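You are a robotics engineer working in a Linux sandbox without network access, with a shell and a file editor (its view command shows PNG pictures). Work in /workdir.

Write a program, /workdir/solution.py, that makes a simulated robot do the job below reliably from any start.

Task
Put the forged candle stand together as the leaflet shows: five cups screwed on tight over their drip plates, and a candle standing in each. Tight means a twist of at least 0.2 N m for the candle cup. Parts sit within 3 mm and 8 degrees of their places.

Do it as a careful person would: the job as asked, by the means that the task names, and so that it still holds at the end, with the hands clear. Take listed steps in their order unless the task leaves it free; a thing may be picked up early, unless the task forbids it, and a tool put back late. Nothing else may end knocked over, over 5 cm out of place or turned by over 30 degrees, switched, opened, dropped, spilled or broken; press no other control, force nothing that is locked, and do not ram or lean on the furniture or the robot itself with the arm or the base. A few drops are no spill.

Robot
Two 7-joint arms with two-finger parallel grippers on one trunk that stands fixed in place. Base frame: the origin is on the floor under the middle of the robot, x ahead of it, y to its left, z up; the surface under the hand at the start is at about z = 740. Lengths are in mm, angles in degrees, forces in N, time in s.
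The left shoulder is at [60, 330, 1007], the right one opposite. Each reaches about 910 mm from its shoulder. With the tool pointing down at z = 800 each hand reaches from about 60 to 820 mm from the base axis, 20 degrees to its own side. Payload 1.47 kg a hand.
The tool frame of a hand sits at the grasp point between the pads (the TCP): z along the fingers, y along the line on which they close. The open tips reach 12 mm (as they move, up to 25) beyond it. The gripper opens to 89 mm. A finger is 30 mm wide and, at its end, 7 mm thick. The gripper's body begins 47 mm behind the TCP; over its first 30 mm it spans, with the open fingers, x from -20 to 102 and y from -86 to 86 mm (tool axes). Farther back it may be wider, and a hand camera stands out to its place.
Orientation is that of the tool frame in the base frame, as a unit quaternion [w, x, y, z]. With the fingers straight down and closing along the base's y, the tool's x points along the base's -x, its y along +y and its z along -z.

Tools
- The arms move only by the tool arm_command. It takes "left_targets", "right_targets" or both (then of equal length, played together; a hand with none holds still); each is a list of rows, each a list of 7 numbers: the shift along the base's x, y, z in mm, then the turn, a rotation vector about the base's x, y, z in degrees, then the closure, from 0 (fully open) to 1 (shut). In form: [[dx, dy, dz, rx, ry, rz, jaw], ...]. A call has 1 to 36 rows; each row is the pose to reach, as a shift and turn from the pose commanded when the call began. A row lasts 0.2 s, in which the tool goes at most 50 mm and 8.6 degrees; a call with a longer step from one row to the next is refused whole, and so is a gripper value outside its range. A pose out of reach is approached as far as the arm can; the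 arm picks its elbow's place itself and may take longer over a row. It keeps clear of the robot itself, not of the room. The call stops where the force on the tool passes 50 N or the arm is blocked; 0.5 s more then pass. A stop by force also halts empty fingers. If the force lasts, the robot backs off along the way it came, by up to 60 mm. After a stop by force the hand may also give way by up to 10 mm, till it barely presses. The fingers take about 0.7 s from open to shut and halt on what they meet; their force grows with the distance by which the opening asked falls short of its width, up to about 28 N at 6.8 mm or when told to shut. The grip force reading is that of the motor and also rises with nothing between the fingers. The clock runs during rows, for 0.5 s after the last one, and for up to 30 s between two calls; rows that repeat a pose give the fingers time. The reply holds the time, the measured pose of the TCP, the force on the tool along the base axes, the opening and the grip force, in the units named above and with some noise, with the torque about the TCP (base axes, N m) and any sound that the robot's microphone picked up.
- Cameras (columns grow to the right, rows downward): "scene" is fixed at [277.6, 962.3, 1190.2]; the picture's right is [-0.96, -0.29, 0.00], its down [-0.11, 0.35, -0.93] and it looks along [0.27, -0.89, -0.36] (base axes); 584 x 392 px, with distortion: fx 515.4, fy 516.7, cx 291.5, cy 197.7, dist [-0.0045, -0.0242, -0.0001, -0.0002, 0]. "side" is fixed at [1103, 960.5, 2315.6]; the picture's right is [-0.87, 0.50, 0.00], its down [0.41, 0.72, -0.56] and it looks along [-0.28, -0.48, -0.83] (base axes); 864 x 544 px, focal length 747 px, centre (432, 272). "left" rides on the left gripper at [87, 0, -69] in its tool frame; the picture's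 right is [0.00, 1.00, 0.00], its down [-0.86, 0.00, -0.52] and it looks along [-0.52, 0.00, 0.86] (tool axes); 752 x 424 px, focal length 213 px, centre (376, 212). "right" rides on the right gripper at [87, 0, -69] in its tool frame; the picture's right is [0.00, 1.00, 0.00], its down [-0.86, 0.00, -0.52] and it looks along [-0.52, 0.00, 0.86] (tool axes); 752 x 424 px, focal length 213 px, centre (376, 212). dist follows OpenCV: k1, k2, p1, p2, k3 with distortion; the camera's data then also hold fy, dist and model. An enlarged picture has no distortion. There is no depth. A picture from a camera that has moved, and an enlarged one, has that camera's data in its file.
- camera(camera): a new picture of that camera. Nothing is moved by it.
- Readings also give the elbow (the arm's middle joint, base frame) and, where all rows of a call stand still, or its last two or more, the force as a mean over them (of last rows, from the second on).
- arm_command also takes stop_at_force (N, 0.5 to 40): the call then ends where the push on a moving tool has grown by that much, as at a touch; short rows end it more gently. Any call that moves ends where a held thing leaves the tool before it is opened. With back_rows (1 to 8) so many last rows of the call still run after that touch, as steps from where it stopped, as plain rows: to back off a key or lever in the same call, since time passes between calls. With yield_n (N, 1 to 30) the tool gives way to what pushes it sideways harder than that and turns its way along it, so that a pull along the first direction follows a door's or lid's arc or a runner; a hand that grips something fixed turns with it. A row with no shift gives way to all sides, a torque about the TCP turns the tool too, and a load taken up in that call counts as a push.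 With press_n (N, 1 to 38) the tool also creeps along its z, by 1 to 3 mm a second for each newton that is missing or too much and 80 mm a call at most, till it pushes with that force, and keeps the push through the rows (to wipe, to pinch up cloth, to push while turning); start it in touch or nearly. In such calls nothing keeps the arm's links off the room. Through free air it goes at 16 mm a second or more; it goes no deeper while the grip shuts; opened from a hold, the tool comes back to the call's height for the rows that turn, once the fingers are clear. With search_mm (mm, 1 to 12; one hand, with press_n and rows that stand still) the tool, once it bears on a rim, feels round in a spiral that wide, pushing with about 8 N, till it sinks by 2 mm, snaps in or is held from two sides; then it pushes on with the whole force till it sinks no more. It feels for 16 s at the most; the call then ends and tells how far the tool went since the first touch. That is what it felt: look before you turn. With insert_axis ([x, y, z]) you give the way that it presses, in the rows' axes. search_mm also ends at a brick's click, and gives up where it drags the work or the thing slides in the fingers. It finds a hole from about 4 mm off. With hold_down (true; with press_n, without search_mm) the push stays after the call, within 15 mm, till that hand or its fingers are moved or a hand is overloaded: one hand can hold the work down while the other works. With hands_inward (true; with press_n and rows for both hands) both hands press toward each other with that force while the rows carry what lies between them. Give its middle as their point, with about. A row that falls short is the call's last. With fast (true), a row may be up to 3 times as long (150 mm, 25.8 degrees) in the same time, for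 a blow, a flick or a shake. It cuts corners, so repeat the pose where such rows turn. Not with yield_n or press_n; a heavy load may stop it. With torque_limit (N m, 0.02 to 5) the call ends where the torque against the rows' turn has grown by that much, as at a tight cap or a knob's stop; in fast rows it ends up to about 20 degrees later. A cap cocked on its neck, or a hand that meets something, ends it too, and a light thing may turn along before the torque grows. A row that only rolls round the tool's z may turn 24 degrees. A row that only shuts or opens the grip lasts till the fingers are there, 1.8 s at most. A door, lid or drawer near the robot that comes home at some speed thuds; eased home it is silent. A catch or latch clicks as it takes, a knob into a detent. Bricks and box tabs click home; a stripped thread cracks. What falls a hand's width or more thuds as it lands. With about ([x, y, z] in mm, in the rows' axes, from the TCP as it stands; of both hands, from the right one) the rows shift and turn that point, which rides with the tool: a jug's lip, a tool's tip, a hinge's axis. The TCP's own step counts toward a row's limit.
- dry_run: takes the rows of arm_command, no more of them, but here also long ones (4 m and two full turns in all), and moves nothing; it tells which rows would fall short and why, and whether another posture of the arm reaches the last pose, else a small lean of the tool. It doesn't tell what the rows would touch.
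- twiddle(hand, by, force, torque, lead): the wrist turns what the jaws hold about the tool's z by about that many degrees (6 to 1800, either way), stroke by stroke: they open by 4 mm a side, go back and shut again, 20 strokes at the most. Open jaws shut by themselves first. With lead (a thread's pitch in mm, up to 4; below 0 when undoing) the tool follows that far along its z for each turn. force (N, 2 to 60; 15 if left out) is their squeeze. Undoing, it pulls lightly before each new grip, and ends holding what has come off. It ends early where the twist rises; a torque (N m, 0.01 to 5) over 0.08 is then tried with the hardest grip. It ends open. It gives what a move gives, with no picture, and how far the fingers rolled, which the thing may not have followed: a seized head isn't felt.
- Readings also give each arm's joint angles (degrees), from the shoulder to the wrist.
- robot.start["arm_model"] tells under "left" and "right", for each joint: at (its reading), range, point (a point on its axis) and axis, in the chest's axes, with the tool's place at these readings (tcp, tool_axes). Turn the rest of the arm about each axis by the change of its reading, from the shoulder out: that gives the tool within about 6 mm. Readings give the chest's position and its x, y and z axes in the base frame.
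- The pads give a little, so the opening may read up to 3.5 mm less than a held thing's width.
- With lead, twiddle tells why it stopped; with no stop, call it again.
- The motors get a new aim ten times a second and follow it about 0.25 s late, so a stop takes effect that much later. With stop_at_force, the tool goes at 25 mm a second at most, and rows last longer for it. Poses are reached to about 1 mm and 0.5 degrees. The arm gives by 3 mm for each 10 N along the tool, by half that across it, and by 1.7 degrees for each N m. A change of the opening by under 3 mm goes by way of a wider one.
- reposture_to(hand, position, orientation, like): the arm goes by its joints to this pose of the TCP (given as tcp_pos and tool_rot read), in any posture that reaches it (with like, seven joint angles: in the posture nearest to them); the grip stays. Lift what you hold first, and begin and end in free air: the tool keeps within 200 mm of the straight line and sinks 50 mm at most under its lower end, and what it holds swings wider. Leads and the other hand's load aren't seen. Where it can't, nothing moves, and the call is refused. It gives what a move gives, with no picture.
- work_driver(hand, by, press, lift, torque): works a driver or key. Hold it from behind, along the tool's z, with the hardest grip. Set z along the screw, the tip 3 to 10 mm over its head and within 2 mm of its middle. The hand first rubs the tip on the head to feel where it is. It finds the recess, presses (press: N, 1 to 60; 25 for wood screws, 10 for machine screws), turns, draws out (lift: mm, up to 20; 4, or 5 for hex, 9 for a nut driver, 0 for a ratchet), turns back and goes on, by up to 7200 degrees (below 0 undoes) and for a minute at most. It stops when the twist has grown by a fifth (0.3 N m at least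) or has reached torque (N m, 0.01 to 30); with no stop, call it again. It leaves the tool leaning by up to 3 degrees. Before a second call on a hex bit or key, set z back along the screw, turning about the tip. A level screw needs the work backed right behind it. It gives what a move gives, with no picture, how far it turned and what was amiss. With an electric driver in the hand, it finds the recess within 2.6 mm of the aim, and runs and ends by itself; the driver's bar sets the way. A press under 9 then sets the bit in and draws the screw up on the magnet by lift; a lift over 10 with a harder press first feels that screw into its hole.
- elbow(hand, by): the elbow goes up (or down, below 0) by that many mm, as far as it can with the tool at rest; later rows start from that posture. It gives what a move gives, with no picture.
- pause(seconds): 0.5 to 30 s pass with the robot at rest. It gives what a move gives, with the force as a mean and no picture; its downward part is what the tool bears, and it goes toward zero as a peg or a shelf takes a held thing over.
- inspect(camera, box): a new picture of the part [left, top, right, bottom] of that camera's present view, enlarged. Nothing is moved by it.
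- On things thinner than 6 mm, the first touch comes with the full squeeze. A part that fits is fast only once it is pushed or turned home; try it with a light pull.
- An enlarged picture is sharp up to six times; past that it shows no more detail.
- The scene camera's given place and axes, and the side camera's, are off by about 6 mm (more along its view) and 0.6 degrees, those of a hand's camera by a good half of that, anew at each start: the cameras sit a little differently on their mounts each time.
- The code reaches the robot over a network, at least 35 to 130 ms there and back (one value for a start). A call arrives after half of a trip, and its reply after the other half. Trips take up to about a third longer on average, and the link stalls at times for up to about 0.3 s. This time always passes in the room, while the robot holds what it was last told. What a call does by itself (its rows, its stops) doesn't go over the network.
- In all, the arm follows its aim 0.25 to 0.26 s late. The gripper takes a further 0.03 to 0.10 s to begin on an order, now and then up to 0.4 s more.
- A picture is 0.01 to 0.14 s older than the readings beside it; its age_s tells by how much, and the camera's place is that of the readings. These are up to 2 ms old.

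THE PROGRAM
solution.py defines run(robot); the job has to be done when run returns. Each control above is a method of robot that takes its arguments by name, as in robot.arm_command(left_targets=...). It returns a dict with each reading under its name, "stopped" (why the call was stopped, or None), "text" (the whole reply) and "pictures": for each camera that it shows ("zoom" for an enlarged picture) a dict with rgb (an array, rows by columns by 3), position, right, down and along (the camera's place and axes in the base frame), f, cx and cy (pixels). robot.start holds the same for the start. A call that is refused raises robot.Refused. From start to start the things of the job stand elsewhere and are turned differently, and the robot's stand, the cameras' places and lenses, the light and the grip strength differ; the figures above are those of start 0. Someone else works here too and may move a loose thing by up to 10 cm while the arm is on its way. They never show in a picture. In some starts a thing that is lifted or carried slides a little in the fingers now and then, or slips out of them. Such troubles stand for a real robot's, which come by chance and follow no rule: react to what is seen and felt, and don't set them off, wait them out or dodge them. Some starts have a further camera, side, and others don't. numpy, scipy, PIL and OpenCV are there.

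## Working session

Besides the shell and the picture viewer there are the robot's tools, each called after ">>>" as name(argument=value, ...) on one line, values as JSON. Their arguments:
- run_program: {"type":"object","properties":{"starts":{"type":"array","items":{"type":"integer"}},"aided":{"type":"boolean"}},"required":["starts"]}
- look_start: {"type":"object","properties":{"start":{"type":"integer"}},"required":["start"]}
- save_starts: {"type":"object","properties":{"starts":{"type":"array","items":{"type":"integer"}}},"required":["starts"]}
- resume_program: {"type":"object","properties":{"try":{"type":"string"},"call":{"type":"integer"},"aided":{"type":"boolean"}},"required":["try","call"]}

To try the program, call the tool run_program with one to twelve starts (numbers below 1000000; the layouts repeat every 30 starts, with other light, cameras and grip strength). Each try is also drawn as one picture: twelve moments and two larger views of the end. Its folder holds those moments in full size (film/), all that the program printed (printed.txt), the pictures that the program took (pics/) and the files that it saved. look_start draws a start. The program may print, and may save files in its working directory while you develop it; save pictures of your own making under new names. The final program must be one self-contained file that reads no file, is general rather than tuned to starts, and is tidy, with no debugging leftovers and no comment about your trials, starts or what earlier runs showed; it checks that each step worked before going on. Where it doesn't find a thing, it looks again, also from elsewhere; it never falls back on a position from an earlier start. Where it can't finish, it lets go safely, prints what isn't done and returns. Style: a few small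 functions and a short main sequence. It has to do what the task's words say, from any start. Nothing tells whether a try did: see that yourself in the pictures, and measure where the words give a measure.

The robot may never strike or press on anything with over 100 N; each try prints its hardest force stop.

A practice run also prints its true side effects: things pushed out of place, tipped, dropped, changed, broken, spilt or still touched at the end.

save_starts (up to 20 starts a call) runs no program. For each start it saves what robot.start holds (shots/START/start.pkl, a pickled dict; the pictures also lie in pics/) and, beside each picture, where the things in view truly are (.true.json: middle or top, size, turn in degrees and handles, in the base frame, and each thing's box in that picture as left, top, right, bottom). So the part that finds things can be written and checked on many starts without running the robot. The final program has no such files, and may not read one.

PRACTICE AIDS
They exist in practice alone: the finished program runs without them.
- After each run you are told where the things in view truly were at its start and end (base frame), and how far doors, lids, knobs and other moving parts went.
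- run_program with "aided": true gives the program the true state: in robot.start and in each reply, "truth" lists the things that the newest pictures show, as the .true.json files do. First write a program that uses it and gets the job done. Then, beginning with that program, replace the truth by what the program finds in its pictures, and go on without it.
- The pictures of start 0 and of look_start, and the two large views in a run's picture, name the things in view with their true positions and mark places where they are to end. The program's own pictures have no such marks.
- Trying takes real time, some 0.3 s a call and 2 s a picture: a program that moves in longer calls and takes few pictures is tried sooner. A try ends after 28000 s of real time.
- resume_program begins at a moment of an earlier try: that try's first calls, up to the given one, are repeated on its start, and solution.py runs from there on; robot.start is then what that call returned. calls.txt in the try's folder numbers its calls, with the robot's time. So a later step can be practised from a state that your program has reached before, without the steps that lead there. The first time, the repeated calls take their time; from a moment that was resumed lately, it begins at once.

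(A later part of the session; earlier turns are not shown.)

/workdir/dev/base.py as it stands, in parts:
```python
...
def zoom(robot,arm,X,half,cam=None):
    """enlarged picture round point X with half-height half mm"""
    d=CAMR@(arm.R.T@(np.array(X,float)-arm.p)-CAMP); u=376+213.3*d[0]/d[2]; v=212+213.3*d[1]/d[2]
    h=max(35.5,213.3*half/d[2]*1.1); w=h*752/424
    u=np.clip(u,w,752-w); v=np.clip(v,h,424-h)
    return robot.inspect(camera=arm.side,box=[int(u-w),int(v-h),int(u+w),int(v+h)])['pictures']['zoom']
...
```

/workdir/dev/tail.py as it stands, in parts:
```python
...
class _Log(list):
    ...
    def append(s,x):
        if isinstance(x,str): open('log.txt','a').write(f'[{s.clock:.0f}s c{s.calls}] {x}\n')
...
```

View /workdir/runs/051_start99/film.png

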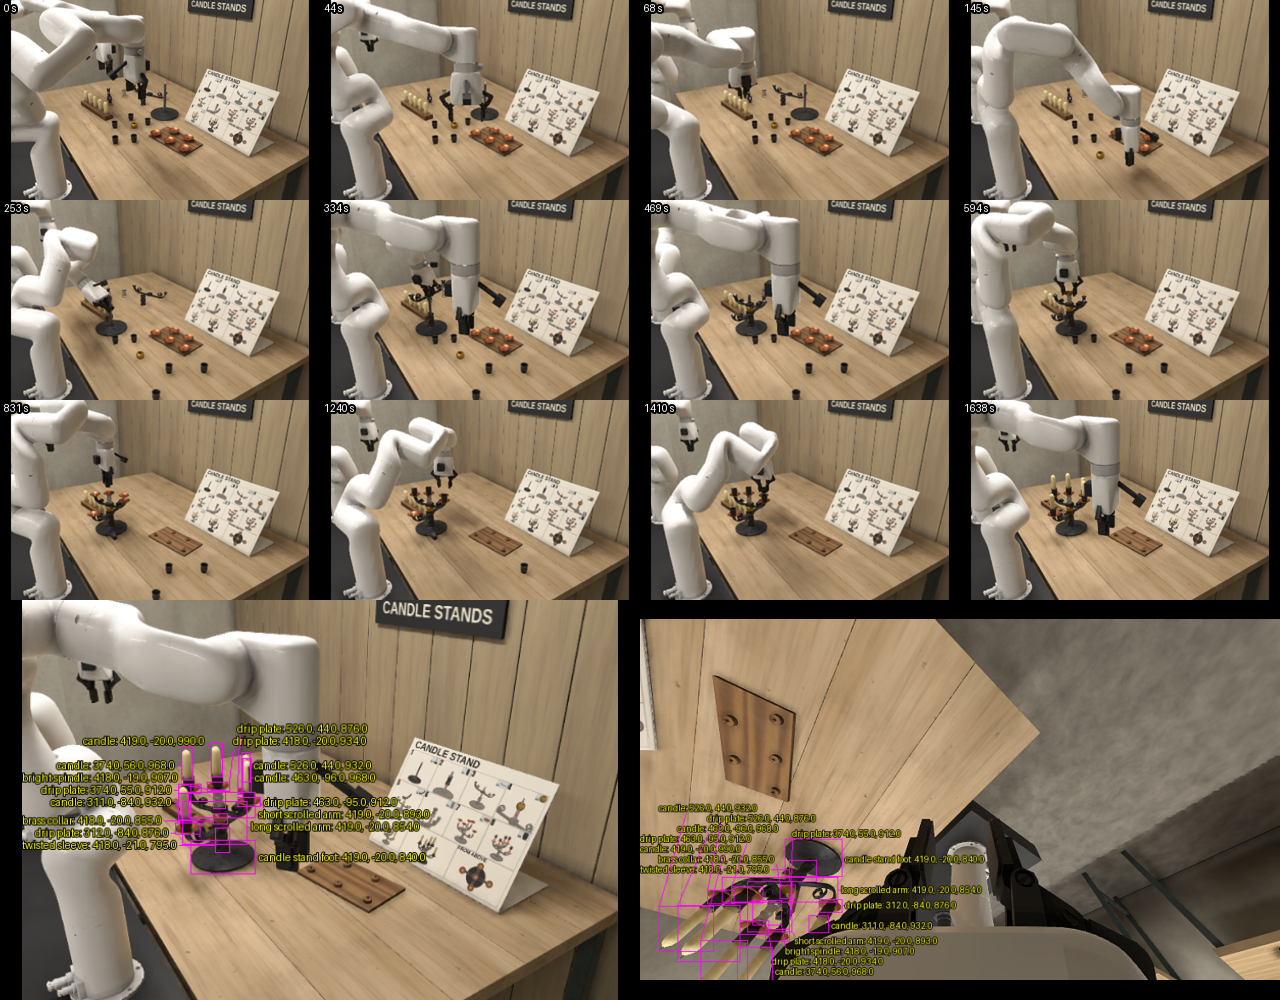

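```bash
cd /workdir; python3 - <<'E'
import re,glob,cv2,numpy as np
ims=[]
for s in (99,102,103,104,107):
    L=[l.split() for l in open(f'runs/051_start{s}/calls.txt')]
    cams=[i for i,l in enumerate(L) if l[3]=='camera']
    firsts=[c for k,c in enumerate(cams) if k and c-cams[k-1]>8]
    for c in firsts:
        z=[i for i in range(c) if L[i][3]=='inspect']
        print(s,c+1,' '.join(f"{l[3][:3]}@{l[1]}" for l in L[z[-1]:c+1]))
        f=sorted(glob.glob(f'runs/051_start{s}/pics/*zoom.png'),key=lambda f:abs(int(f.split('/')[-1].split('_')[0])-z[-1]-1))[0]
        im=cv2.resize(cv2.imread(f),(376,212)); cv2.putText(im,f'{s} {z[-1]+1}',(5,20),0,.6,(0,255,0),2); ims.append(im)
while len(ims)%4: ims.append(ims[0]*0)
cv2.imwrite('/tmp/m.png',np.vstack([np.hstack(ims[i:i+4]) for i in range(0,len(ims),4)]))
E
```

```text
99 198 ins@438.5 arm@439.5 arm@441.7 arm@442.7 arm@443.9 arm@444.7 arm@445.9 arm@449.7 rep@450.7 rep@451.4 arm@454.4 cam@454.5
99 351 ins@701.6 arm@702.5 arm@704.6 arm@705.8 arm@707.0 arm@708.5 arm@709.7 rep@710.5 arm@714.3 rep@715.2 arm@718.3 arm@719.4 cam@719.5
99 472 ins@1153.1 arm@1153.9 arm@1156.1 arm@1157.1 arm@1158.3 arm@1159.1 arm@1160.3 rep@1161.1 arm@1164.3 rep@1165.5 arm@1168.5 cam@1168.6
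102 279 ins@505.6 arm@506.4 arm@508.6 arm@509.8 arm@511.0 arm@511.7 arm@512.9 rep@513.7 arm@517.3 rep@518.2 arm@521.2 arm@522.4 cam@522.5
103 183 ins@377.6 arm@378.5 arm@380.7 arm@381.9 arm@383.1 arm@385.2 arm@386.4 arm@390.4 rep@391.4 rep@392.2 arm@395.2 cam@395.2
103 388 ins@819.1 arm@820.0 arm@822.2 arm@823.4 arm@824.6 arm@826.8 arm@828.1 rep@829.0 arm@833.8 rep@835.1 arm@838.1 arm@839.2 cam@839.3
103 536 ins@1313.1 arm@1314.1 arm@1316.2 arm@1317.2 arm@1318.4 arm@1319.1 arm@1320.5 rep@1321.2 arm@1324.8 rep@1326.2 arm@1329.2 arm@1330.3 cam@1330.4
104 99 ins@204.3 arm@205.6 arm@210.0 rep@210.8 rep@211.6 arm@214.6 arm@215.8 cam@215.9
104 198 ins@403.6 arm@404.6 arm@406.9 arm@408.1 arm@409.4 arm@412.2 arm@413.5 arm@417.7 rep@418.5 rep@419.3 arm@422.3 cam@422.4
107 464 ins@1269.6 arm@1270.5 arm@1273.4 arm@1279.1 arm@1280.2 arm@1281.4 arm@1285.5 rep@1287.0 rep@1287.8 arm@1290.8 arm@1296.5 cam@1296.6
```

View /tmp/m.png

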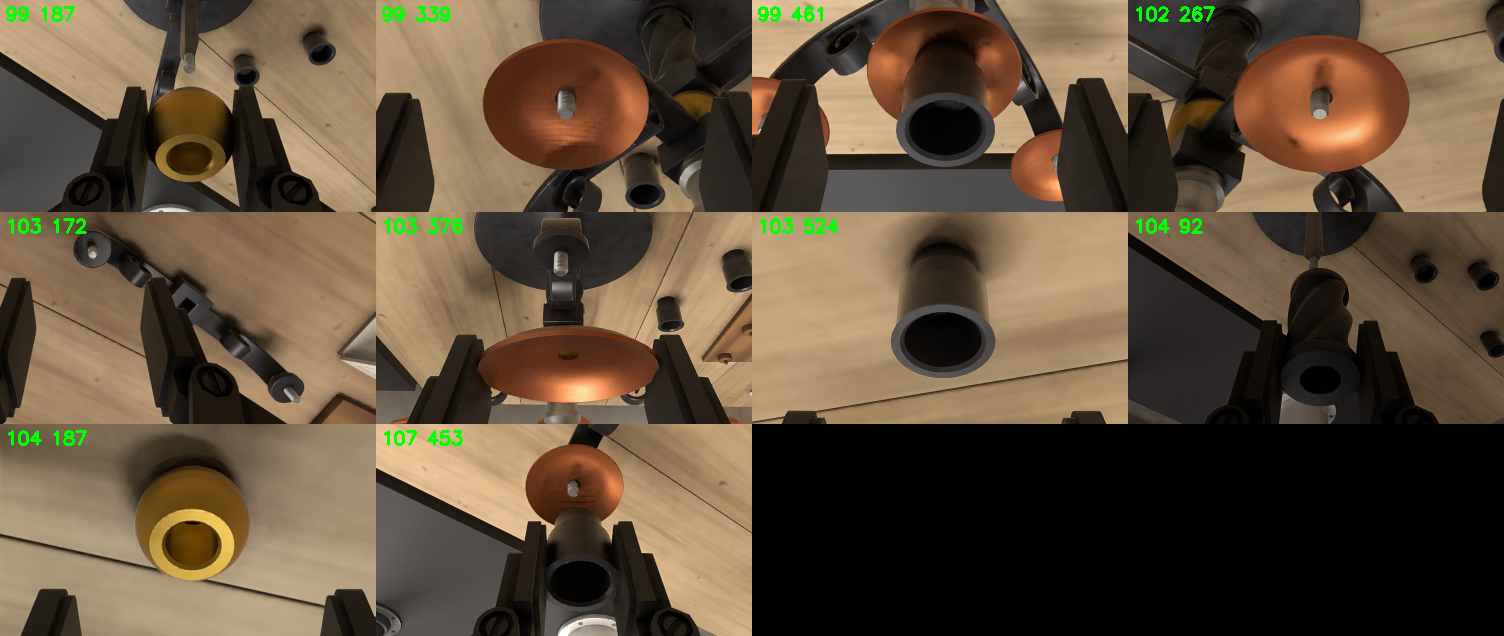

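```bash
cd /workdir; python3 - <<'E'
import re,glob,cv2,numpy as np
ims=[]
for s in (99,102,103,104,107):
    L=[l.split() for l in open(f'runs/051_start{s}/calls.txt')]
    cams=[i for i,l in enumerate(L) if l[3]=='camera']
    firsts=[c for k,c in enumerate(cams) if k and c-cams[k-1]>8]
    Z=sorted(glob.glob(f'runs/051_start{s}/pics/*zoom.png'),key=lambda f:int(f.split('/')[-1].split('_')[0]))
    print(len(Z),sum(l[3]=='inspect' for l in L))
    for c in firsts:
        z=[i for i in range(c) if L[i][3]=='inspect']
        im=cv2.resize(cv2.imread(Z[min(len(z)-1,len(Z)-1)]),(376,212)); cv2.putText(im,f'{s} {z[-1]+1}',(5,20),0,.6,(0,255,0),2); ims.append(im)
while len(ims)%4: ims.append(ims[0]*0)
cv2.imwrite('/tmp/m.png',np.vstack([np.hstack(ims[i:i+4]) for i in range(0,len(ims),4)]))
E
```

```text
94 94
86 86
97 97
86 86
79 79
```

View /tmp/m.png

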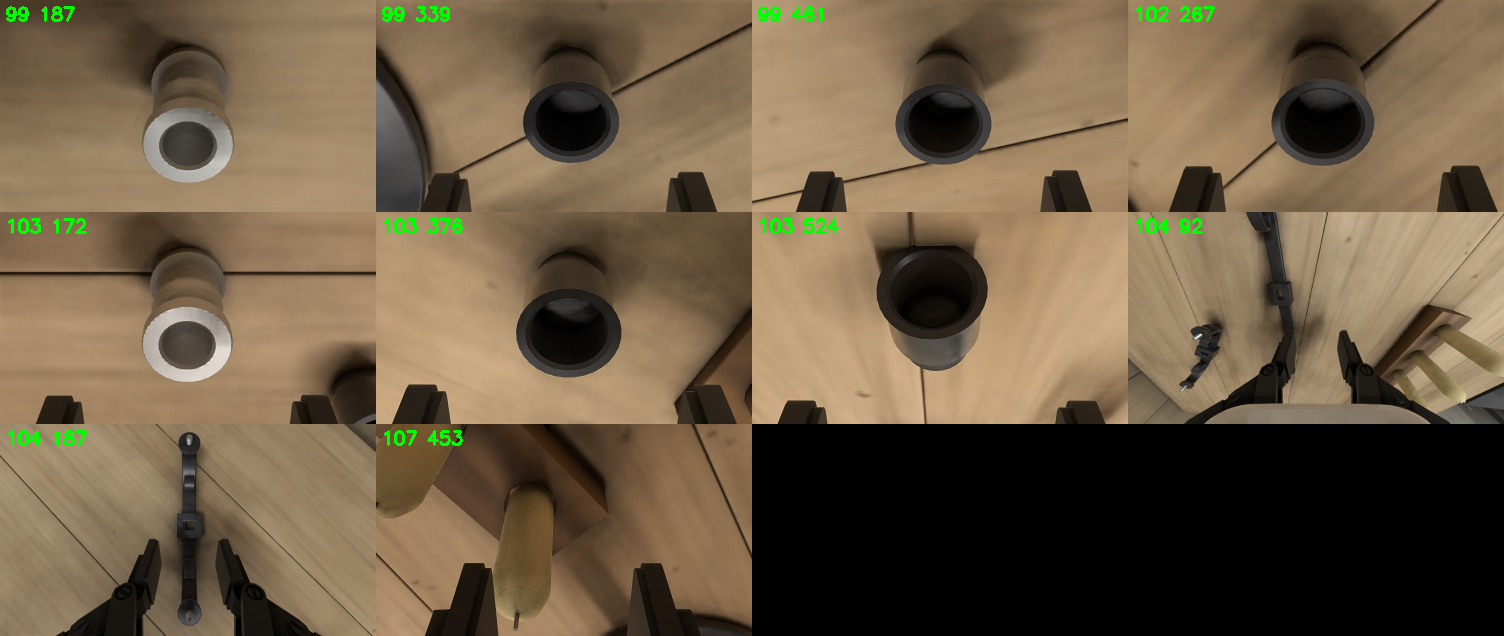

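>>> run_program(starts=[108,109,110,111,112,113,114,115,116])

```text
start 108: the program ran to its end; ended at 1322 s after 516 calls; force stops 0; side effects: none; picture: runs/052_start108/film.png
truly, at the start (base frame, mm): candle stand foot middle [686.0, 176.0, 840.0], turned -80.0 degrees; twisted sleeve middle [670.0, 339.0, 771.0], turned 64.0 degrees; long scrolled arm middle [807.0, 431.0, 768.0], turned -63.0 degrees; brass collar middle [694.0, 470.0, 753.0], turned -17.0 degrees; short scrolled arm middle [451.0, 489.0, 765.0], turned -100.0 degrees; bright spindle middle [484.0, 216.0, 763.0], turned 46.0 degrees; drip plate middle [697.0, 34.0, 760.0], turned -116.0 degrees; candle middle [571.0, 567.0, 791.0], turned -88.0 degrees; drip plate middle [658.0, -47.0, 760.0], turned -116.0 degrees; candle middle [572.0, 511.0, 791.0], turned -88.0 degrees; drip plate middle [619.0, -128.0, 760.0], turned -116.0 degrees; candle middle [574.0, 455.0, 791.0], turned -88.0 degrees; drip plate middle [750.0, -42.0, 760.0], turned -116.0 degrees; candle middle [575.0, 399.0, 791.0], turned -88.0 degrees; drip plate middle [710.0, -123.0, 760.0], turned -116.0 degrees; candle middle [577.0, 343.0, 791.0], turned -88.0 degrees
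truly, at the end (base frame, mm): candle stand foot middle [382.0, 60.0, 840.0], turned -81.0 degrees; twisted sleeve middle [383.0, 60.0, 795.0], turned 17.0 degrees; long scrolled arm middle [382.0, 61.0, 854.0], turned -81.0 degrees; brass collar middle [382.0, 61.0, 855.0], turned -75.0 degrees; short scrolled arm middle [382.0, 61.0, 893.0], turned -171.0 degrees; bright spindle middle [381.0, 61.0, 907.0], turned 20.0 degrees; drip plate middle [468.0, 74.0, 912.0], turned -112.0 degrees; candle middle [382.0, 61.0, 990.0], turned -154.0 degrees; drip plate middle [381.0, 61.0, 934.0], turned -123.0 degrees; candle middle [468.0, 74.0, 968.0], turned -170.0 degrees; drip plate middle [295.0, 47.0, 912.0], turned -95.0 degrees; candle middle [295.0, 47.0, 968.0], turned 175.0 degrees; drip plate middle [363.0, 183.0, 876.0], turned -90.0 degrees; candle middle [400.0, -63.0, 932.0], turned 175.0 degrees; drip plate middle [400.0, -62.0, 876.0], turned -80.0 degrees; candle middle [363.0, 185.0, 932.0], turned -65.0 degrees
The candle stand is together.

start 109: the program ran to its end; ended at 1569 s after 492 calls; force stops 0; side effects: none; picture: runs/052_start109/film.png
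truly, at the start (base frame, mm): candle stand foot middle [739.0, -21.0, 840.0], turned -79.0 degrees; twisted sleeve middle [511.0, 47.0, 771.0], turned 26.0 degrees; long scrolled arm middle [850.0, 117.0, 768.0], turned -179.0 degrees; brass collar middle [731.0, 219.0, 753.0], turned -8.0 degrees; short scrolled arm middle [768.0, 439.0, 765.0], turned 62.0 degrees; bright spindle middle [640.0, 513.0, 763.0], turned 54.0 degrees; drip plate middle [684.0, -189.0, 760.0], turned -88.0 degrees; candle middle [585.0, 365.0, 791.0], turned -120.0 degrees; drip plate middle [687.0, -279.0, 760.0], turned -88.0 degrees; candle middle [557.0, 316.0, 791.0], turned -120.0 degrees; drip plate middle [690.0, -369.0, 760.0], turned -88.0 degrees; candle middle [529.0, 268.0, 791.0], turned -120.0 degrees; drip plate middle [765.0, -231.0, 760.0], turned -88.0 degrees; candle middle [502.0, 219.0, 791.0], turned -120.0 degrees; drip plate middle [768.0, -321.0, 760.0], turned -88.0 degrees; candle middle [474.0, 170.0, 791.0], turned -120.0 degrees
truly, at the end (base frame, mm): candle stand foot middle [419.0, 40.0, 840.0], turned -80.0 degrees; twisted sleeve middle [419.0, 40.0, 795.0], turned 44.0 degrees; long scrolled arm middle [418.0, 39.0, 854.0], turned 99.0 degrees; brass collar middle [419.0, 39.0, 855.0], turned -29.0 degrees; short scrolled arm middle [418.0, 39.0, 893.0], turned 10.0 degrees; bright spindle middle [419.0, 39.0, 907.0], turned 10.0 degrees; drip plate middle [419.0, 39.0, 934.0], turned -60.0 degrees; candle middle [419.0, 40.0, 990.0], turned -147.0 degrees; drip plate middle [505.0, 53.0, 912.0], turned -50.0 degrees; candle middle [505.0, 54.0, 968.0], turned -169.0 degrees; drip plate middle [439.0, -83.0, 876.0], turned -36.0 degrees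; candle middle [332.0, 25.0, 968.0], turned 176.0 degrees; drip plate middle [332.0, 25.0, 912.0], turned -63.0 degrees; candle middle [439.0, -83.0, 932.0], turned -138.0 degrees; drip plate middle [398.0, 162.0, 876.0], turned -36.0 degrees; candle middle [398.0, 163.0, 932.0], turned -63.0 degrees
The candle stand is together.

start 110: the program ran to its end; ended at 1343 s after 544 calls; force stops 0; side effects: none; picture: runs/052_start110/film.png
truly, at the start (base frame, mm): candle stand foot middle [801.0, 124.0, 840.0], turned -81.0 degrees; twisted sleeve middle [436.0, 87.0, 771.0], turned -52.0 degrees; long scrolled arm middle [938.0, 307.0, 768.0], turned 158.0 degrees; brass collar middle [381.0, 131.0, 753.0], turned -93.0 degrees; short scrolled arm middle [617.0, 364.0, 765.0], turned 80.0 degrees; bright spindle middle [670.0, 197.0, 763.0], turned -62.0 degrees; drip plate middle [735.0, -182.0, 760.0], turned -128.0 degrees; candle middle [517.0, 415.0, 791.0], turned -91.0 degrees; drip plate middle [679.0, -253.0, 760.0], turned -128.0 degrees; candle middle [515.0, 359.0, 791.0], turned -91.0 degrees; drip plate middle [624.0, -324.0, 760.0], turned -128.0 degrees; candle middle [514.0, 303.0, 791.0], turned -91.0 degrees; drip plate middle [770.0, -267.0, 760.0], turned -128.0 degrees; candle middle [513.0, 247.0, 791.0], turned -91.0 degrees; drip plate middle [714.0, -338.0, 760.0], turned -128.0 degrees; candle middle [512.0, 191.0, 791.0], turned -91.0 degrees
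truly, at the end (base frame, mm): candle stand foot middle [400.0, -66.0, 840.0], turned -141.0 degrees; twisted sleeve middle [400.0, -65.0, 795.0], turned -72.0 degrees; long scrolled arm middle [400.0, -66.0, 854.0], turned -141.0 degrees; brass collar middle [400.0, -66.0, 855.0], turned -113.0 degrees; short scrolled arm middle [400.0, -65.0, 893.0], turned -52.0 degrees; bright spindle middle [400.0, -65.0, 907.0], turned -97.0 degrees; drip plate middle [346.0, 3.0, 912.0], turned -59.0 degrees; candle middle [400.0, -66.0, 990.0], turned -157.0 degrees; drip plate middle [400.0, -65.0, 934.0], turned -96.0 degrees; candle middle [455.0, -135.0, 968.0], turned 172.0 degrees; drip plate middle [454.0, -134.0, 912.0], turned -140.0 degrees; candle middle [345.0, 4.0, 968.0], turned -98.0 degrees; drip plate middle [498.0, 12.0, 876.0], turned -142.0 degrees; candle middle [302.0, -144.0, 932.0], turned -113.0 degrees; drip plate middle [303.0, -144.0, 876.0], turned -127.0 degrees; candle middle [498.0, 12.0, 932.0], turned -97.0 degrees
Trouble: the fingers missed the cup
The candle stand is together.

start 111: the program ran to its end; ended at 1204 s after 476 calls; force stops 0; side effects: none; picture: runs/052_start111/film.png
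truly, at the start (base frame, mm): candle stand foot middle [628.0, 19.0, 840.0], turned 163.0 degrees; twisted sleeve middle [783.0, 186.0, 771.0], turned -150.0 degrees; long scrolled arm middle [890.0, 301.0, 768.0], turned 109.0 degrees; brass collar middle [483.0, 58.0, 753.0], turned 7.0 degrees; short scrolled arm middle [673.0, 396.0, 765.0], turned 80.0 degrees; bright spindle middle [832.0, 95.0, 763.0], turned -169.0 degrees; drip plate middle [656.0, -156.0, 760.0], turned -92.0 degrees; candle middle [473.0, 398.0, 791.0], turned -84.0 degrees; drip plate middle [652.0, -246.0, 760.0], turned -92.0 degrees; candle middle [479.0, 342.0, 791.0], turned -84.0 degrees; drip plate middle [648.0, -336.0, 760.0], turned -92.0 degrees; candle middle [485.0, 286.0, 791.0], turned -84.0 degrees; drip plate middle [734.0, -204.0, 760.0], turned -92.0 degrees; candle middle [491.0, 231.0, 791.0], turned -84.0 degrees; drip plate middle [730.0, -294.0, 760.0], turned -92.0 degrees; candle middle [498.0, 175.0, 791.0], turned -84.0 degrees
truly, at the end (base frame, mm): candle stand foot middle [381.0, 59.0, 840.0], turned 164.0 degrees; twisted sleeve middle [382.0, 60.0, 795.0], turned -177.0 degrees; long scrolled arm middle [382.0, 60.0, 854.0], turned 163.0 degrees; brass collar middle [381.0, 59.0, 855.0], turned -5.0 degrees; short scrolled arm middle [382.0, 59.0, 893.0], turned -107.0 degrees; bright spindle middle [382.0, 59.0, 907.0], turned 160.0 degrees; drip plate middle [382.0, 59.0, 934.0], turned -63.0 degrees; candle middle [382.0, 59.0, 990.0], turned -147.0 degrees; drip plate middle [406.0, 143.0, 912.0], turned -50.0 degrees; candle middle [407.0, 143.0, 968.0], turned -70.0 degrees; drip plate middle [501.0, 23.0, 876.0], turned -61.0 degrees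; candle middle [357.0, -25.0, 968.0], turned -85.0 degrees; drip plate middle [356.0, -25.0, 912.0], turned -108.0 degrees; candle middle [501.0, 23.0, 932.0], turned -99.0 degrees; drip plate middle [262.0, 95.0, 876.0], turned -124.0 degrees; candle middle [262.0, 95.0, 932.0], turned -145.0 degrees
The candle stand is together.

start 112: the program ran to its end; ended at 1468 s after 586 calls; force stops 0; side effects: none; picture: runs/052_start112/film.png
truly, at the start (base frame, mm): candle stand foot middle [628.0, 50.0, 840.0], turned 137.0 degrees; twisted sleeve middle [586.0, 528.0, 771.0], turned -46.0 degrees; long scrolled arm middle [748.0, 352.0, 768.0], turned -91.0 degrees; brass collar middle [909.0, 209.0, 753.0], turned 146.0 degrees; short scrolled arm middle [692.0, 327.0, 765.0], turned -87.0 degrees; bright spindle middle [403.0, 348.0, 763.0], turned 38.0 degrees; drip plate middle [610.0, -115.0, 760.0], turned -92.0 degrees; candle middle [584.0, 445.0, 791.0], turned -106.0 degrees; drip plate middle [606.0, -205.0, 760.0], turned -92.0 degrees; candle middle [569.0, 391.0, 791.0], turned -106.0 degrees; drip plate middle [603.0, -295.0, 760.0], turned -92.0 degrees; candle middle [554.0, 337.0, 791.0], turned -106.0 degrees; drip plate middle [688.0, -164.0, 760.0], turned -92.0 degrees; candle middle [538.0, 283.0, 791.0], turned -106.0 degrees; drip plate middle [684.0, -254.0, 760.0], turned -92.0 degrees; candle middle [523.0, 230.0, 791.0], turned -106.0 degrees
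truly, at the end (base frame, mm): candle stand foot middle [379.0, -19.0, 840.0], turned 137.0 degrees; twisted sleeve middle [380.0, -20.0, 795.0], turned -85.0 degrees; long scrolled arm middle [379.0, -20.0, 854.0], turned -43.0 degrees; brass collar middle [380.0, -20.0, 855.0], turned 92.0 degrees; short scrolled arm middle [380.0, -19.0, 893.0], turned 47.0 degrees; bright spindle middle [380.0, -20.0, 907.0], turned -13.0 degrees; drip plate middle [380.0, -20.0, 934.0], turned -118.0 degrees; candle middle [380.0, -20.0, 990.0], turned 144.0 degrees; drip plate middle [440.0, 44.0, 912.0], turned -60.0 degrees; candle middle [440.0, 45.0, 968.0], turned -180.0 degrees; drip plate middle [321.0, -84.0, 912.0], turned -43.0 degrees; candle middle [320.0, -84.0, 968.0], turned 167.0 degrees; drip plate middle [470.0, -104.0, 876.0], turned -105.0 degrees; candle middle [471.0, -105.0, 932.0], turned -178.0 degrees; drip plate middle [288.0, 65.0, 876.0], turned 2.0 degrees; candle middle [288.0, 65.0, 932.0], turned 180.0 degrees
Trouble: the sleeve left the fingers
Trouble: the short arm left the fingers
Trouble: stopped in row 2 (left hand): the held thing left the tool; the commanded pose is now the measured one
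The candle stand is together.

start 113: the program ran to its end; ended at 2046 s after 978 calls; force stops 0; side effects: none; picture: runs/052_start113/film.png
truly, at the start (base frame, mm): candle stand foot middle [510.0, -155.0, 840.0], turned -12.0 degrees; twisted sleeve middle [759.0, 232.0, 771.0], turned 68.0 degrees; long scrolled arm middle [873.0, -12.0, 768.0], turned -154.0 degrees; brass collar middle [418.0, 349.0, 753.0], turned 135.0 degrees; short scrolled arm middle [687.0, 235.0, 765.0], turned 89.0 degrees; bright spindle middle [705.0, 7.0, 763.0], turned -116.0 degrees; drip plate middle [655.0, -283.0, 760.0], turned -81.0 degrees; candle middle [470.0, 261.0, 791.0], turned -117.0 degrees; drip plate middle [669.0, -372.0, 760.0], turned -81.0 degrees; candle middle [444.0, 211.0, 791.0], turned -117.0 degrees; drip plate middle [683.0, -461.0, 760.0], turned -81.0 degrees; candle middle [419.0, 162.0, 791.0], turned -117.0 degrees; drip plate middle [741.0, -315.0, 760.0], turned -81.0 degrees; candle middle [393.0, 112.0, 791.0], turned -117.0 degrees; drip plate middle [755.0, -404.0, 760.0], turned -81.0 degrees; candle middle [367.0, 62.0, 791.0], turned -117.0 degrees
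truly, at the end (base frame, mm): candle stand foot middle [444.0, -46.0, 840.0], turned -12.0 degrees; twisted sleeve middle [444.0, -46.0, 795.0], turned 51.0 degrees; long scrolled arm middle [443.0, -46.0, 854.0], turned 168.0 degrees; brass collar middle [443.0, -46.0, 855.0], turned 93.0 degrees; short scrolled arm middle [444.0, -46.0, 893.0], turned 78.0 degrees; bright spindle middle [444.0, -46.0, 907.0], turned -133.0 degrees; drip plate middle [444.0, -46.0, 934.0], turned -57.0 degrees; candle middle [444.0, -46.0, 990.0], turned -144.0 degrees; drip plate middle [426.0, -131.0, 912.0], turned -49.0 degrees; candle middle [462.0, 41.0, 968.0], turned -129.0 degrees; drip plate middle [321.0, -18.0, 876.0], turned -33.0 degrees; candle middle [426.0, -131.0, 968.0], turned -143.0 degrees; drip plate middle [461.0, 40.0, 912.0], turned 11.0 degrees; candle middle [566.0, -72.0, 932.0], turned 156.0 degrees; drip plate middle [565.0, -72.0, 876.0], turned -102.0 degrees; candle middle [322.0, -19.0, 932.0], turned -99.0 degrees
Trouble: no hand can take the long arm
Trouble: no hand can take the long arm
Trouble: no hand can take the long arm
Trouble: no hand can take the long arm
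Trouble: no hand can take the long arm
Trouble: no hand can take the long arm
The candle stand is together.

start 114: the program ran to its end; ended at 1354 s after 555 calls; force stops 0; side effects: none; picture: runs/052_start114/film.png
truly, at the start (base frame, mm): candle stand foot middle [701.0, -93.0, 840.0], turned 120.0 degrees; twisted sleeve middle [590.0, 340.0, 771.0], turned 116.0 degrees; long scrolled arm middle [900.0, 106.0, 768.0], turned 114.0 degrees; brass collar middle [619.0, 124.0, 753.0], turned -175.0 degrees; short scrolled arm middle [661.0, 307.0, 765.0], turned -102.0 degrees; bright spindle middle [366.0, 223.0, 763.0], turned 102.0 degrees; drip plate middle [668.0, -277.0, 760.0], turned -90.0 degrees; candle middle [504.0, 280.0, 791.0], turned -89.0 degrees; drip plate middle [668.0, -367.0, 760.0], turned -90.0 degrees; candle middle [505.0, 224.0, 791.0], turned -89.0 degrees; drip plate middle [668.0, -457.0, 760.0], turned -90.0 degrees; candle middle [505.0, 168.0, 791.0], turned -89.0 degrees; drip plate middle [748.0, -322.0, 760.0], turned -90.0 degrees; candle middle [506.0, 112.0, 791.0], turned -89.0 degrees; drip plate middle [748.0, -412.0, 760.0], turned -90.0 degrees; candle middle [507.0, 56.0, 791.0], turned -89.0 degrees
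truly, at the end (base frame, mm): candle stand foot middle [372.0, -55.0, 840.0], turned 121.0 degrees; twisted sleeve middle [371.0, -55.0, 795.0], turned 48.0 degrees; long scrolled arm middle [371.0, -56.0, 854.0], turned 121.0 degrees; brass collar middle [371.0, -56.0, 855.0], turned 155.0 degrees; short scrolled arm middle [371.0, -56.0, 893.0], turned -149.0 degrees; bright spindle middle [372.0, -55.0, 907.0], turned 58.0 degrees; drip plate middle [371.0, -55.0, 934.0], turned -45.0 degrees; candle middle [372.0, -56.0, 990.0], turned -178.0 degrees; drip plate middle [446.0, -11.0, 912.0], turned -44.0 degrees; candle middle [447.0, -10.0, 968.0], turned -73.0 degrees; drip plate middle [435.0, -162.0, 876.0], turned -90.0 degrees; candle middle [296.0, -101.0, 968.0], turned -89.0 degrees; drip plate middle [295.0, -100.0, 912.0], turned -29.0 degrees; candle middle [436.0, -163.0, 932.0], turned -103.0 degrees; drip plate middle [308.0, 52.0, 876.0], turned -13.0 degrees; candle middle [308.0, 52.0, 932.0], turned -103.0 degrees
Trouble: the stand is not where it was
The candle stand is together.

start 115: the program ran to its end; ended at 1185 s after 469 calls; force stops 0; side effects: none; picture: runs/052_start115/film.png
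truly, at the start (base frame, mm): candle stand foot middle [611.0, 6.0, 840.0], turned 82.0 degrees; twisted sleeve middle [839.0, 267.0, 771.0], turned -139.0 degrees; long scrolled arm middle [864.0, 96.0, 768.0], turned -54.0 degrees; brass collar middle [766.0, 272.0, 753.0], turned -170.0 degrees; short scrolled arm middle [705.0, 281.0, 765.0], turned -90.0 degrees; bright spindle middle [610.0, 314.0, 763.0], turned 155.0 degrees; drip plate middle [669.0, -165.0, 760.0], turned -77.0 degrees; candle middle [531.0, 415.0, 791.0], turned -97.0 degrees; drip plate middle [689.0, -253.0, 760.0], turned -77.0 degrees; candle middle [524.0, 359.0, 791.0], turned -97.0 degrees; drip plate middle [709.0, -341.0, 760.0], turned -77.0 degrees; candle middle [517.0, 304.0, 791.0], turned -97.0 degrees; drip plate middle [757.0, -191.0, 760.0], turned -77.0 degrees; candle middle [510.0, 248.0, 791.0], turned -97.0 degrees; drip plate middle [777.0, -279.0, 760.0], turned -77.0 degrees; candle middle [504.0, 192.0, 791.0], turned -97.0 degrees
truly, at the end (base frame, mm): candle stand foot middle [379.0, 60.0, 840.0], turned 82.0 degrees; twisted sleeve middle [378.0, 60.0, 795.0], turned -174.0 degrees; long scrolled arm middle [379.0, 60.0, 854.0], turned -99.0 degrees; brass collar middle [379.0, 60.0, 855.0], turned 136.0 degrees; short scrolled arm middle [379.0, 61.0, 893.0], turned -9.0 degrees; bright spindle middle [379.0, 61.0, 907.0], turned 116.0 degrees; drip plate middle [379.0, 61.0, 934.0], turned -39.0 degrees; candle middle [379.0, 60.0, 990.0], turned -150.0 degrees; drip plate middle [466.0, 48.0, 912.0], turned -41.0 degrees; candle middle [466.0, 48.0, 968.0], turned -179.0 degrees; drip plate middle [359.0, -64.0, 876.0], turned -41.0 degrees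; candle middle [291.0, 75.0, 968.0], turned 166.0 degrees; drip plate middle [292.0, 75.0, 912.0], turned -99.0 degrees; candle middle [360.0, -63.0, 932.0], turned -90.0 degrees; drip plate middle [399.0, 184.0, 876.0], turned -101.0 degrees; candle middle [399.0, 184.0, 932.0], turned -105.0 degrees
The candle stand is together.

start 116: the program ran to its end; ended at 1308 s after 485 calls; force stops 0; side effects: none; picture: runs/052_start116/film.png
truly, at the start (base frame, mm): candle stand foot middle [723.0, 71.0, 840.0], turned -175.0 degrees; twisted sleeve middle [631.0, -111.0, 771.0], turned 122.0 degrees; long scrolled arm middle [932.0, 311.0, 768.0], turned 131.0 degrees; brass collar middle [591.0, 14.0, 753.0], turned 85.0 degrees; short scrolled arm middle [727.0, 299.0, 765.0], turned -101.0 degrees; bright spindle middle [420.0, 363.0, 763.0], turned -74.0 degrees; drip plate middle [726.0, -180.0, 760.0], turned -93.0 degrees; candle middle [592.0, 475.0, 791.0], turned -88.0 degrees; drip plate middle [721.0, -270.0, 760.0], turned -93.0 degrees; candle middle [594.0, 419.0, 791.0], turned -88.0 degrees; drip plate middle [716.0, -360.0, 760.0], turned -93.0 degrees; candle middle [596.0, 363.0, 791.0], turned -88.0 degrees; drip plate middle [803.0, -230.0, 760.0], turned -93.0 degrees; candle middle [599.0, 308.0, 791.0], turned -88.0 degrees; drip plate middle [798.0, -319.0, 760.0], turned -93.0 degrees; candle middle [601.0, 252.0, 791.0], turned -88.0 degrees
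truly, at the end (base frame, mm): candle stand foot middle [440.0, 1.0, 840.0], turned -175.0 degrees; twisted sleeve middle [440.0, 0.0, 795.0], turned 137.0 degrees; long scrolled arm middle [440.0, 1.0, 854.0], turned -175.0 degrees; brass collar middle [439.0, 1.0, 855.0], turned 83.0 degrees; short scrolled arm middle [440.0, 1.0, 893.0], turned 94.0 degrees; bright spindle middle [440.0, 1.0, 907.0], turned -115.0 degrees; drip plate middle [440.0, 1.0, 934.0], turned -73.0 degrees; candle middle [440.0, 1.0, 990.0], turned -143.0 degrees; drip plate middle [433.0, 88.0, 912.0], turned -41.0 degrees; candle middle [434.0, 88.0, 968.0], turned 173.0 degrees; drip plate middle [446.0, -86.0, 912.0], turned -41.0 degrees; candle middle [447.0, -87.0, 968.0], turned -83.0 degrees; drip plate middle [564.0, 12.0, 876.0], turned 34.0 degrees; candle middle [565.0, 12.0, 932.0], turned -68.0 degrees; drip plate middle [316.0, -11.0, 876.0], turned -101.0 degrees; candle middle [316.0, -11.0, 932.0], turned -99.0 degrees
The candle stand is together.
```

View /workdir/runs/052_start113/film.png

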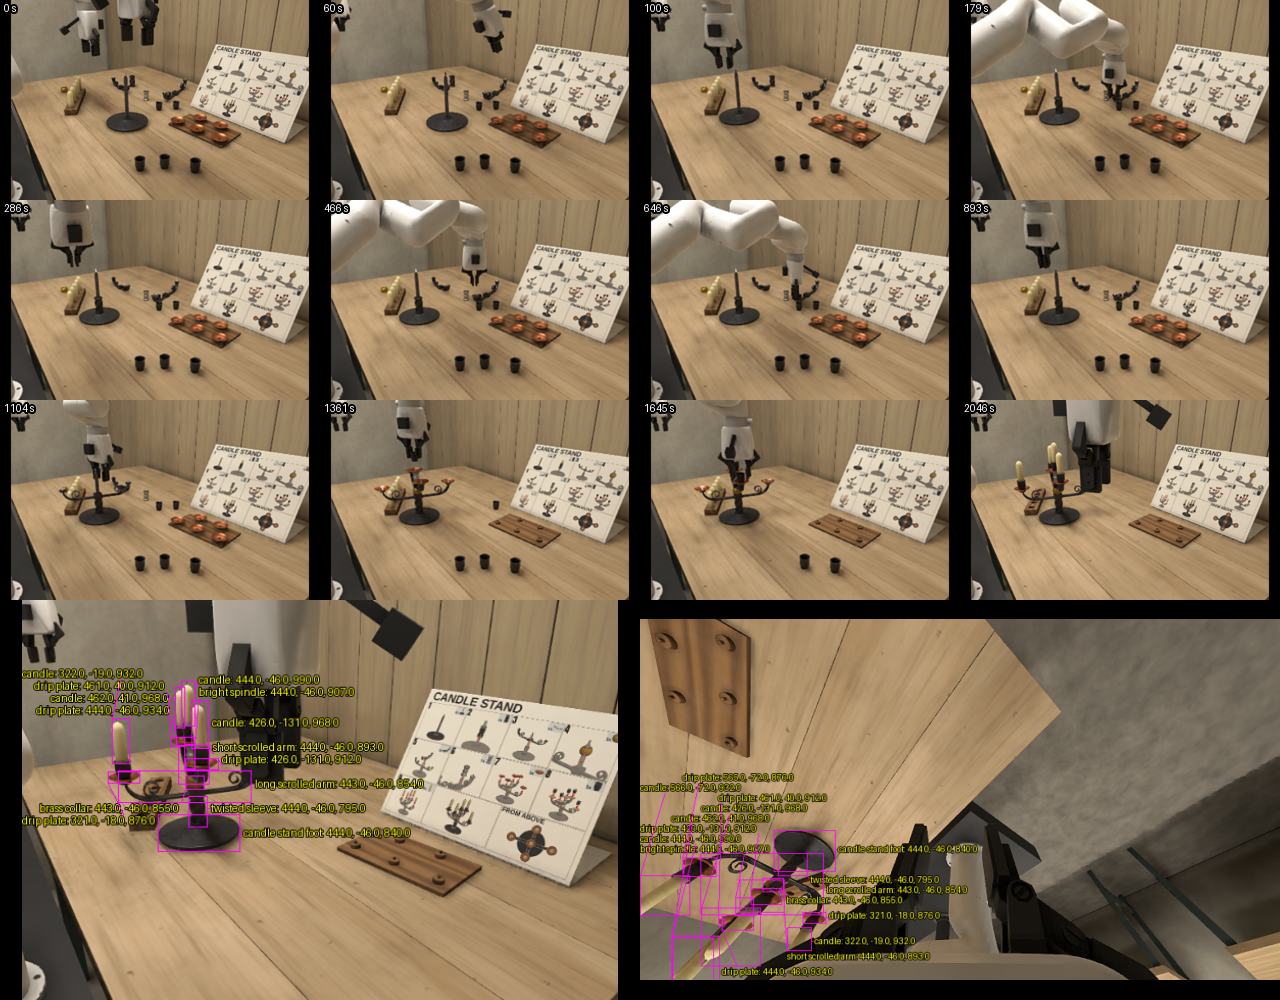

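```bash
cd /workdir; python3 - <<'E'
L=[l.split() for l in open('runs/052_start113/calls.txt')]
print(' '.join((f"\n{l[0]}@{l[1]}:" if int(l[0])%40==1 else '')+{'arm_command':'a','camera':'C','inspect':'I','reposture_to':'R','twiddle':'T'}.get(l[3],l[3]) for l in L[:660]))
E
ls -d runs/*start23 runs/*start53 runs/*start83; for r in runs/*start83; do grep -n "mount\|take\|slide\|TROUBLE" $r/log.txt | head -14; done; sed -n 1,60p dev/tail.py
```

```text
1@1.5:a a R R a a C a C a C a C a C a C a C a C R a a C a C a C a C a C a C a C a C a 
41@75.5:I a a I a a a a a a I a I a R a a I a a a a a I a a a a a a a a I a a R a a a I 
81@162.1:a a a a a a I a a I a a a a a a I a a I a a a a a a I a a I a a a a a a I a a I 
121@210.3:a a a a a a I a R a R a a C a C a C a C a C a C a C a C a R a a C a C a C a C a 
161@277.4:C a C a C a C a I a a I a a a a a a I a a I a a a a a a I a a I a a a a a a I a 
201@350.8:a I a a a a a a I a a I a a a a a a I a R a R a C a C a C a C a C a C a C a C a 
241@412.9:R a a C a C a C a C a C a C a C a C a I a a I a a a a a a I a a I a a a a a a I 
281@489.1:a a I a a a a a a I a a I a a a a a a I a a I a a a a a a I a R a R a C a C a C 
321@543.0:a C a C a C a C a C a R a a C a C a C a C a C a C a C a C a I a a I a a a a a a 
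361@621.5:I a a I a a a a a a I a a I a a a a a a I a a I a a a a a a I a a I a a a a a a 
401@670.2:I a R a R a C a C a C a C a C a C a C a C a R a a C a C a C a C a C a C a C a C 
441@742.2:a I a a I a a a a a a I a a I a a a a a a I a a I a a a a a a I a a I a a a a a 
481@807.4:a I a a I a a a a a a I a R a a R a C a C a C a C a C a C a C a C a R a a C a C 
521@871.1:a C a C a C a C a C a C a I a a I a a a a a a I a a I a a a a a a I a a I a a a 
561@946.8:a a a I a a I a a a a a a I a a I a a a a a a I a R a R a C a C a C a C a C a C 
601@1004.5:a C a C a R a a C a C a C a C a C a C a C a C a I a a I a a a a a I a a a a a a 
641@1100.3:a a I a R a a I a a a a a I a a a a a a
runs/028_start23
runs/041_start83
9:[101s c41] take foot right [ 507.6 -165.   859.6] yaw 78 tilt 55
14:[153s c53] mount sleeve cpu 66
15:[153s c53] take sleeve left [759.1 231.5 808.5] yaw -15 tilt 0
22:[192s c71] mount long arm cpu 73
23:[192s c71] take long arm right [762.7 -66.8 802. ] yaw 15 tilt 15
26:[228s c85] take long arm right [814.1 -16.6 771.6] yaw 25 tilt 35
35:[265s c105] mount collar cpu 95
36:[265s c105] take collar left [417.5 348.6 767.2] yaw 0 tilt 0
43:[301s c123] mount short arm cpu 102
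44:[301s c123] take short arm left [686.2 234.  767.1] yaw -91 tilt 0
51:[333s c139] mount spindle cpu 109
52:[333s c139] take spindle left [705.3   4.9 797.9] yaw -30 tilt 15
59:[364s c155] mount plate cpu 119
60:[364s c155] take plate right [ 654.3 -284.9  774.3] yaw 0 tilt 0

# ---- development harness
import os as _os, time as _time, pickle as _pickle, traceback as _tb
np.set_printoptions(suppress=True,precision=1,linewidth=250)
class _Log(list):
    clock=0; calls=0; pics=0
    def append(s,x):
        if isinstance(x,str): open('log.txt','a').write(f'[{s.clock:.0f}s c{s.calls}] {x}\n')
LOG=_Log()
class _Robot:
    def __init__(s,r): s.r=r; s.start=r.start; s.Refused=r.Refused
    def __getattr__(s,k):
        def f(**kw):
            r=getattr(s.r,k)(**kw); LOG.calls+=1; LOG.clock=r.get('clock',LOG.clock)
            if r.get('pictures'): LOG.pics+=1; LOG.truth=r.get('truth')
            if k=='arm_command':
                side='left' if 'left_targets' in kw else 'right'; rows=kw[side+'_targets']
                extra=' | '.join(l for l in r['text'].split('\n') if not l.startswith(('left_','right_','chest','clock','stops so far')) and 'joints allow' not in l)
                open('moves.txt','a').write(f"[{LOG.clock:.0f}s c{LOG.calls}] {side} n={len(rows)} {np.array(rows[-1])} -> {r[side+'_tcp_pos']} w={r[side+'_grip_width']} F={r[side+'_contact_force']} T={r[side+'_wrist_torque']} q={np.round(r[side+'_joint angles']).astype(int)} {extra}\n")
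                if extra and 'as much as was asked' not in extra: LOG.append('NOTE '+extra[:200])
            return r
        return f
_fit=fit
def fit(edges,pose,views,spread,blockers=NOTHING,**kw):
    p,sc=_fit(edges,pose,views,spread,blockers,**kw)
    import sys; who=sys._getframe(1).f_code.co_name
    if len(views)==1 and who!='<genexpr>':
        v=views[0]; n=len(_os.listdir('fits'))//2
        LOG.append(f'  fit#{n} {who} {sc:.2f} at {p[:3,3]} moved {step_between(pose,p)}')
        im=(255*(v.rgb/255.)**.7).astype('u1')
        for u in v.pixel(visible(edges,p,v,blockers)[0]): cv2.circle(im,tuple((u*8).round().astype(int).tolist()),8,(0,255,0),-1,cv2.LINE_AA,3)
        cv2.putText(im,f'{n} {who} {sc:.2f}',(5,25),0,.9,(255,0,0),2); cv2.imwrite(f'fits/{n:03d}.jpg',im[...,::-1])
        d=dict(v.__dict__,fields={},rgb=cv2.imencode('.jpg',v.rgb,[1,97])[1])
        _pickle.dump((who,edges.astype('f4'),pose,d,spread,blockers[np.linalg.norm(blockers-v.eye,axis=1)<300].astype('f4'),kw,p,sc,getattr(LOG,'truth',None)),open(f'fits/{n:03d}.pkl','wb'))
    return p,sc
_ft=fit_turned
def fit_turned(e,p,v,*a):
    r=_ft(e,p,v,*a)
    if len(v)==1: LOG.append(f'  turned {r[1]:.2f} yaw {heading(r[0][:,0]):.1f}')
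    return r
def _wrap(name,text):
    f=globals()[name]
    def g(*a,**k):
        LOG.append(name+' '+text(*a,**k)); return f(*a,**k)
    globals()[name]=g
def _tool(p): return f'{p[:3,3]} yaw {wrap(heading(p[:3,1])+90):.0f} tilt {180-lean(p):.0f}'
_wrap('take',lambda sc,h,t,hold:f'{t.name} {h.side} '+_tool(t.pose@np.linalg.inv(hold)))
_wrap('put_down',lambda sc,h,g:f'{h.held.name} at {g[:3,3]} lean {lean(g):.0f} '+_tool(g@np.linalg.inv(h.hold)))
def _state(sc): return dict(stand=sc.stand and (sc.stand.pose,sc.stand.parts),loose=[(t.name,t.pose,t.fallen) for t in sc.loose],fixed=sc.fixed,spots=sc.spots,reserved=sc.reserved,pending=sc.pending,hands=[(h.mount,h.bias,h.lag,h.jaw) for h in sc.hands])
def restore(sc,f):
    d=_pickle.load(open(f,'rb')); sc.stand=Thing('foot',d['stand'][0]); sc.stand.load(d['stand'][1])
    sc.loose=[Thing(*a) for a in d['loose']]; sc.fixed,sc.spots,sc.reserved,sc.pending=d['fixed'],d['spots'],d['reserved'],d.get('pending')
    for h,v in zip(sc.hands,d['hands']): h.mount,h.bias,h.lag,h.jaw=v
def _save(sc,*a):
    _pickle.dump(_state(sc),open(f'state_{LOG.calls}.pkl','wb')); return f'{a[0] if a else ""} cpu {_time.process_time():.0f}'
for _n in ('mount','bring_foot_in','free_hands'): _wrap(_n,_save)
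def resumed(robot,run,call):
    LOG.calls=call; r=robot.pause(seconds=.5); lens=_pickle.load(open('/workdir/shots/0/start.pkl','rb'))['pictures']; robot.start=dict(r,pictures=lens)
    sc=Scene(robot); restore(sc,f'/workdir/runs/{run}/state_{call}.pkl')
    for h in sc.hands: h.read(r)ls: cannot access 'runs/*start53': No such file or directory
```

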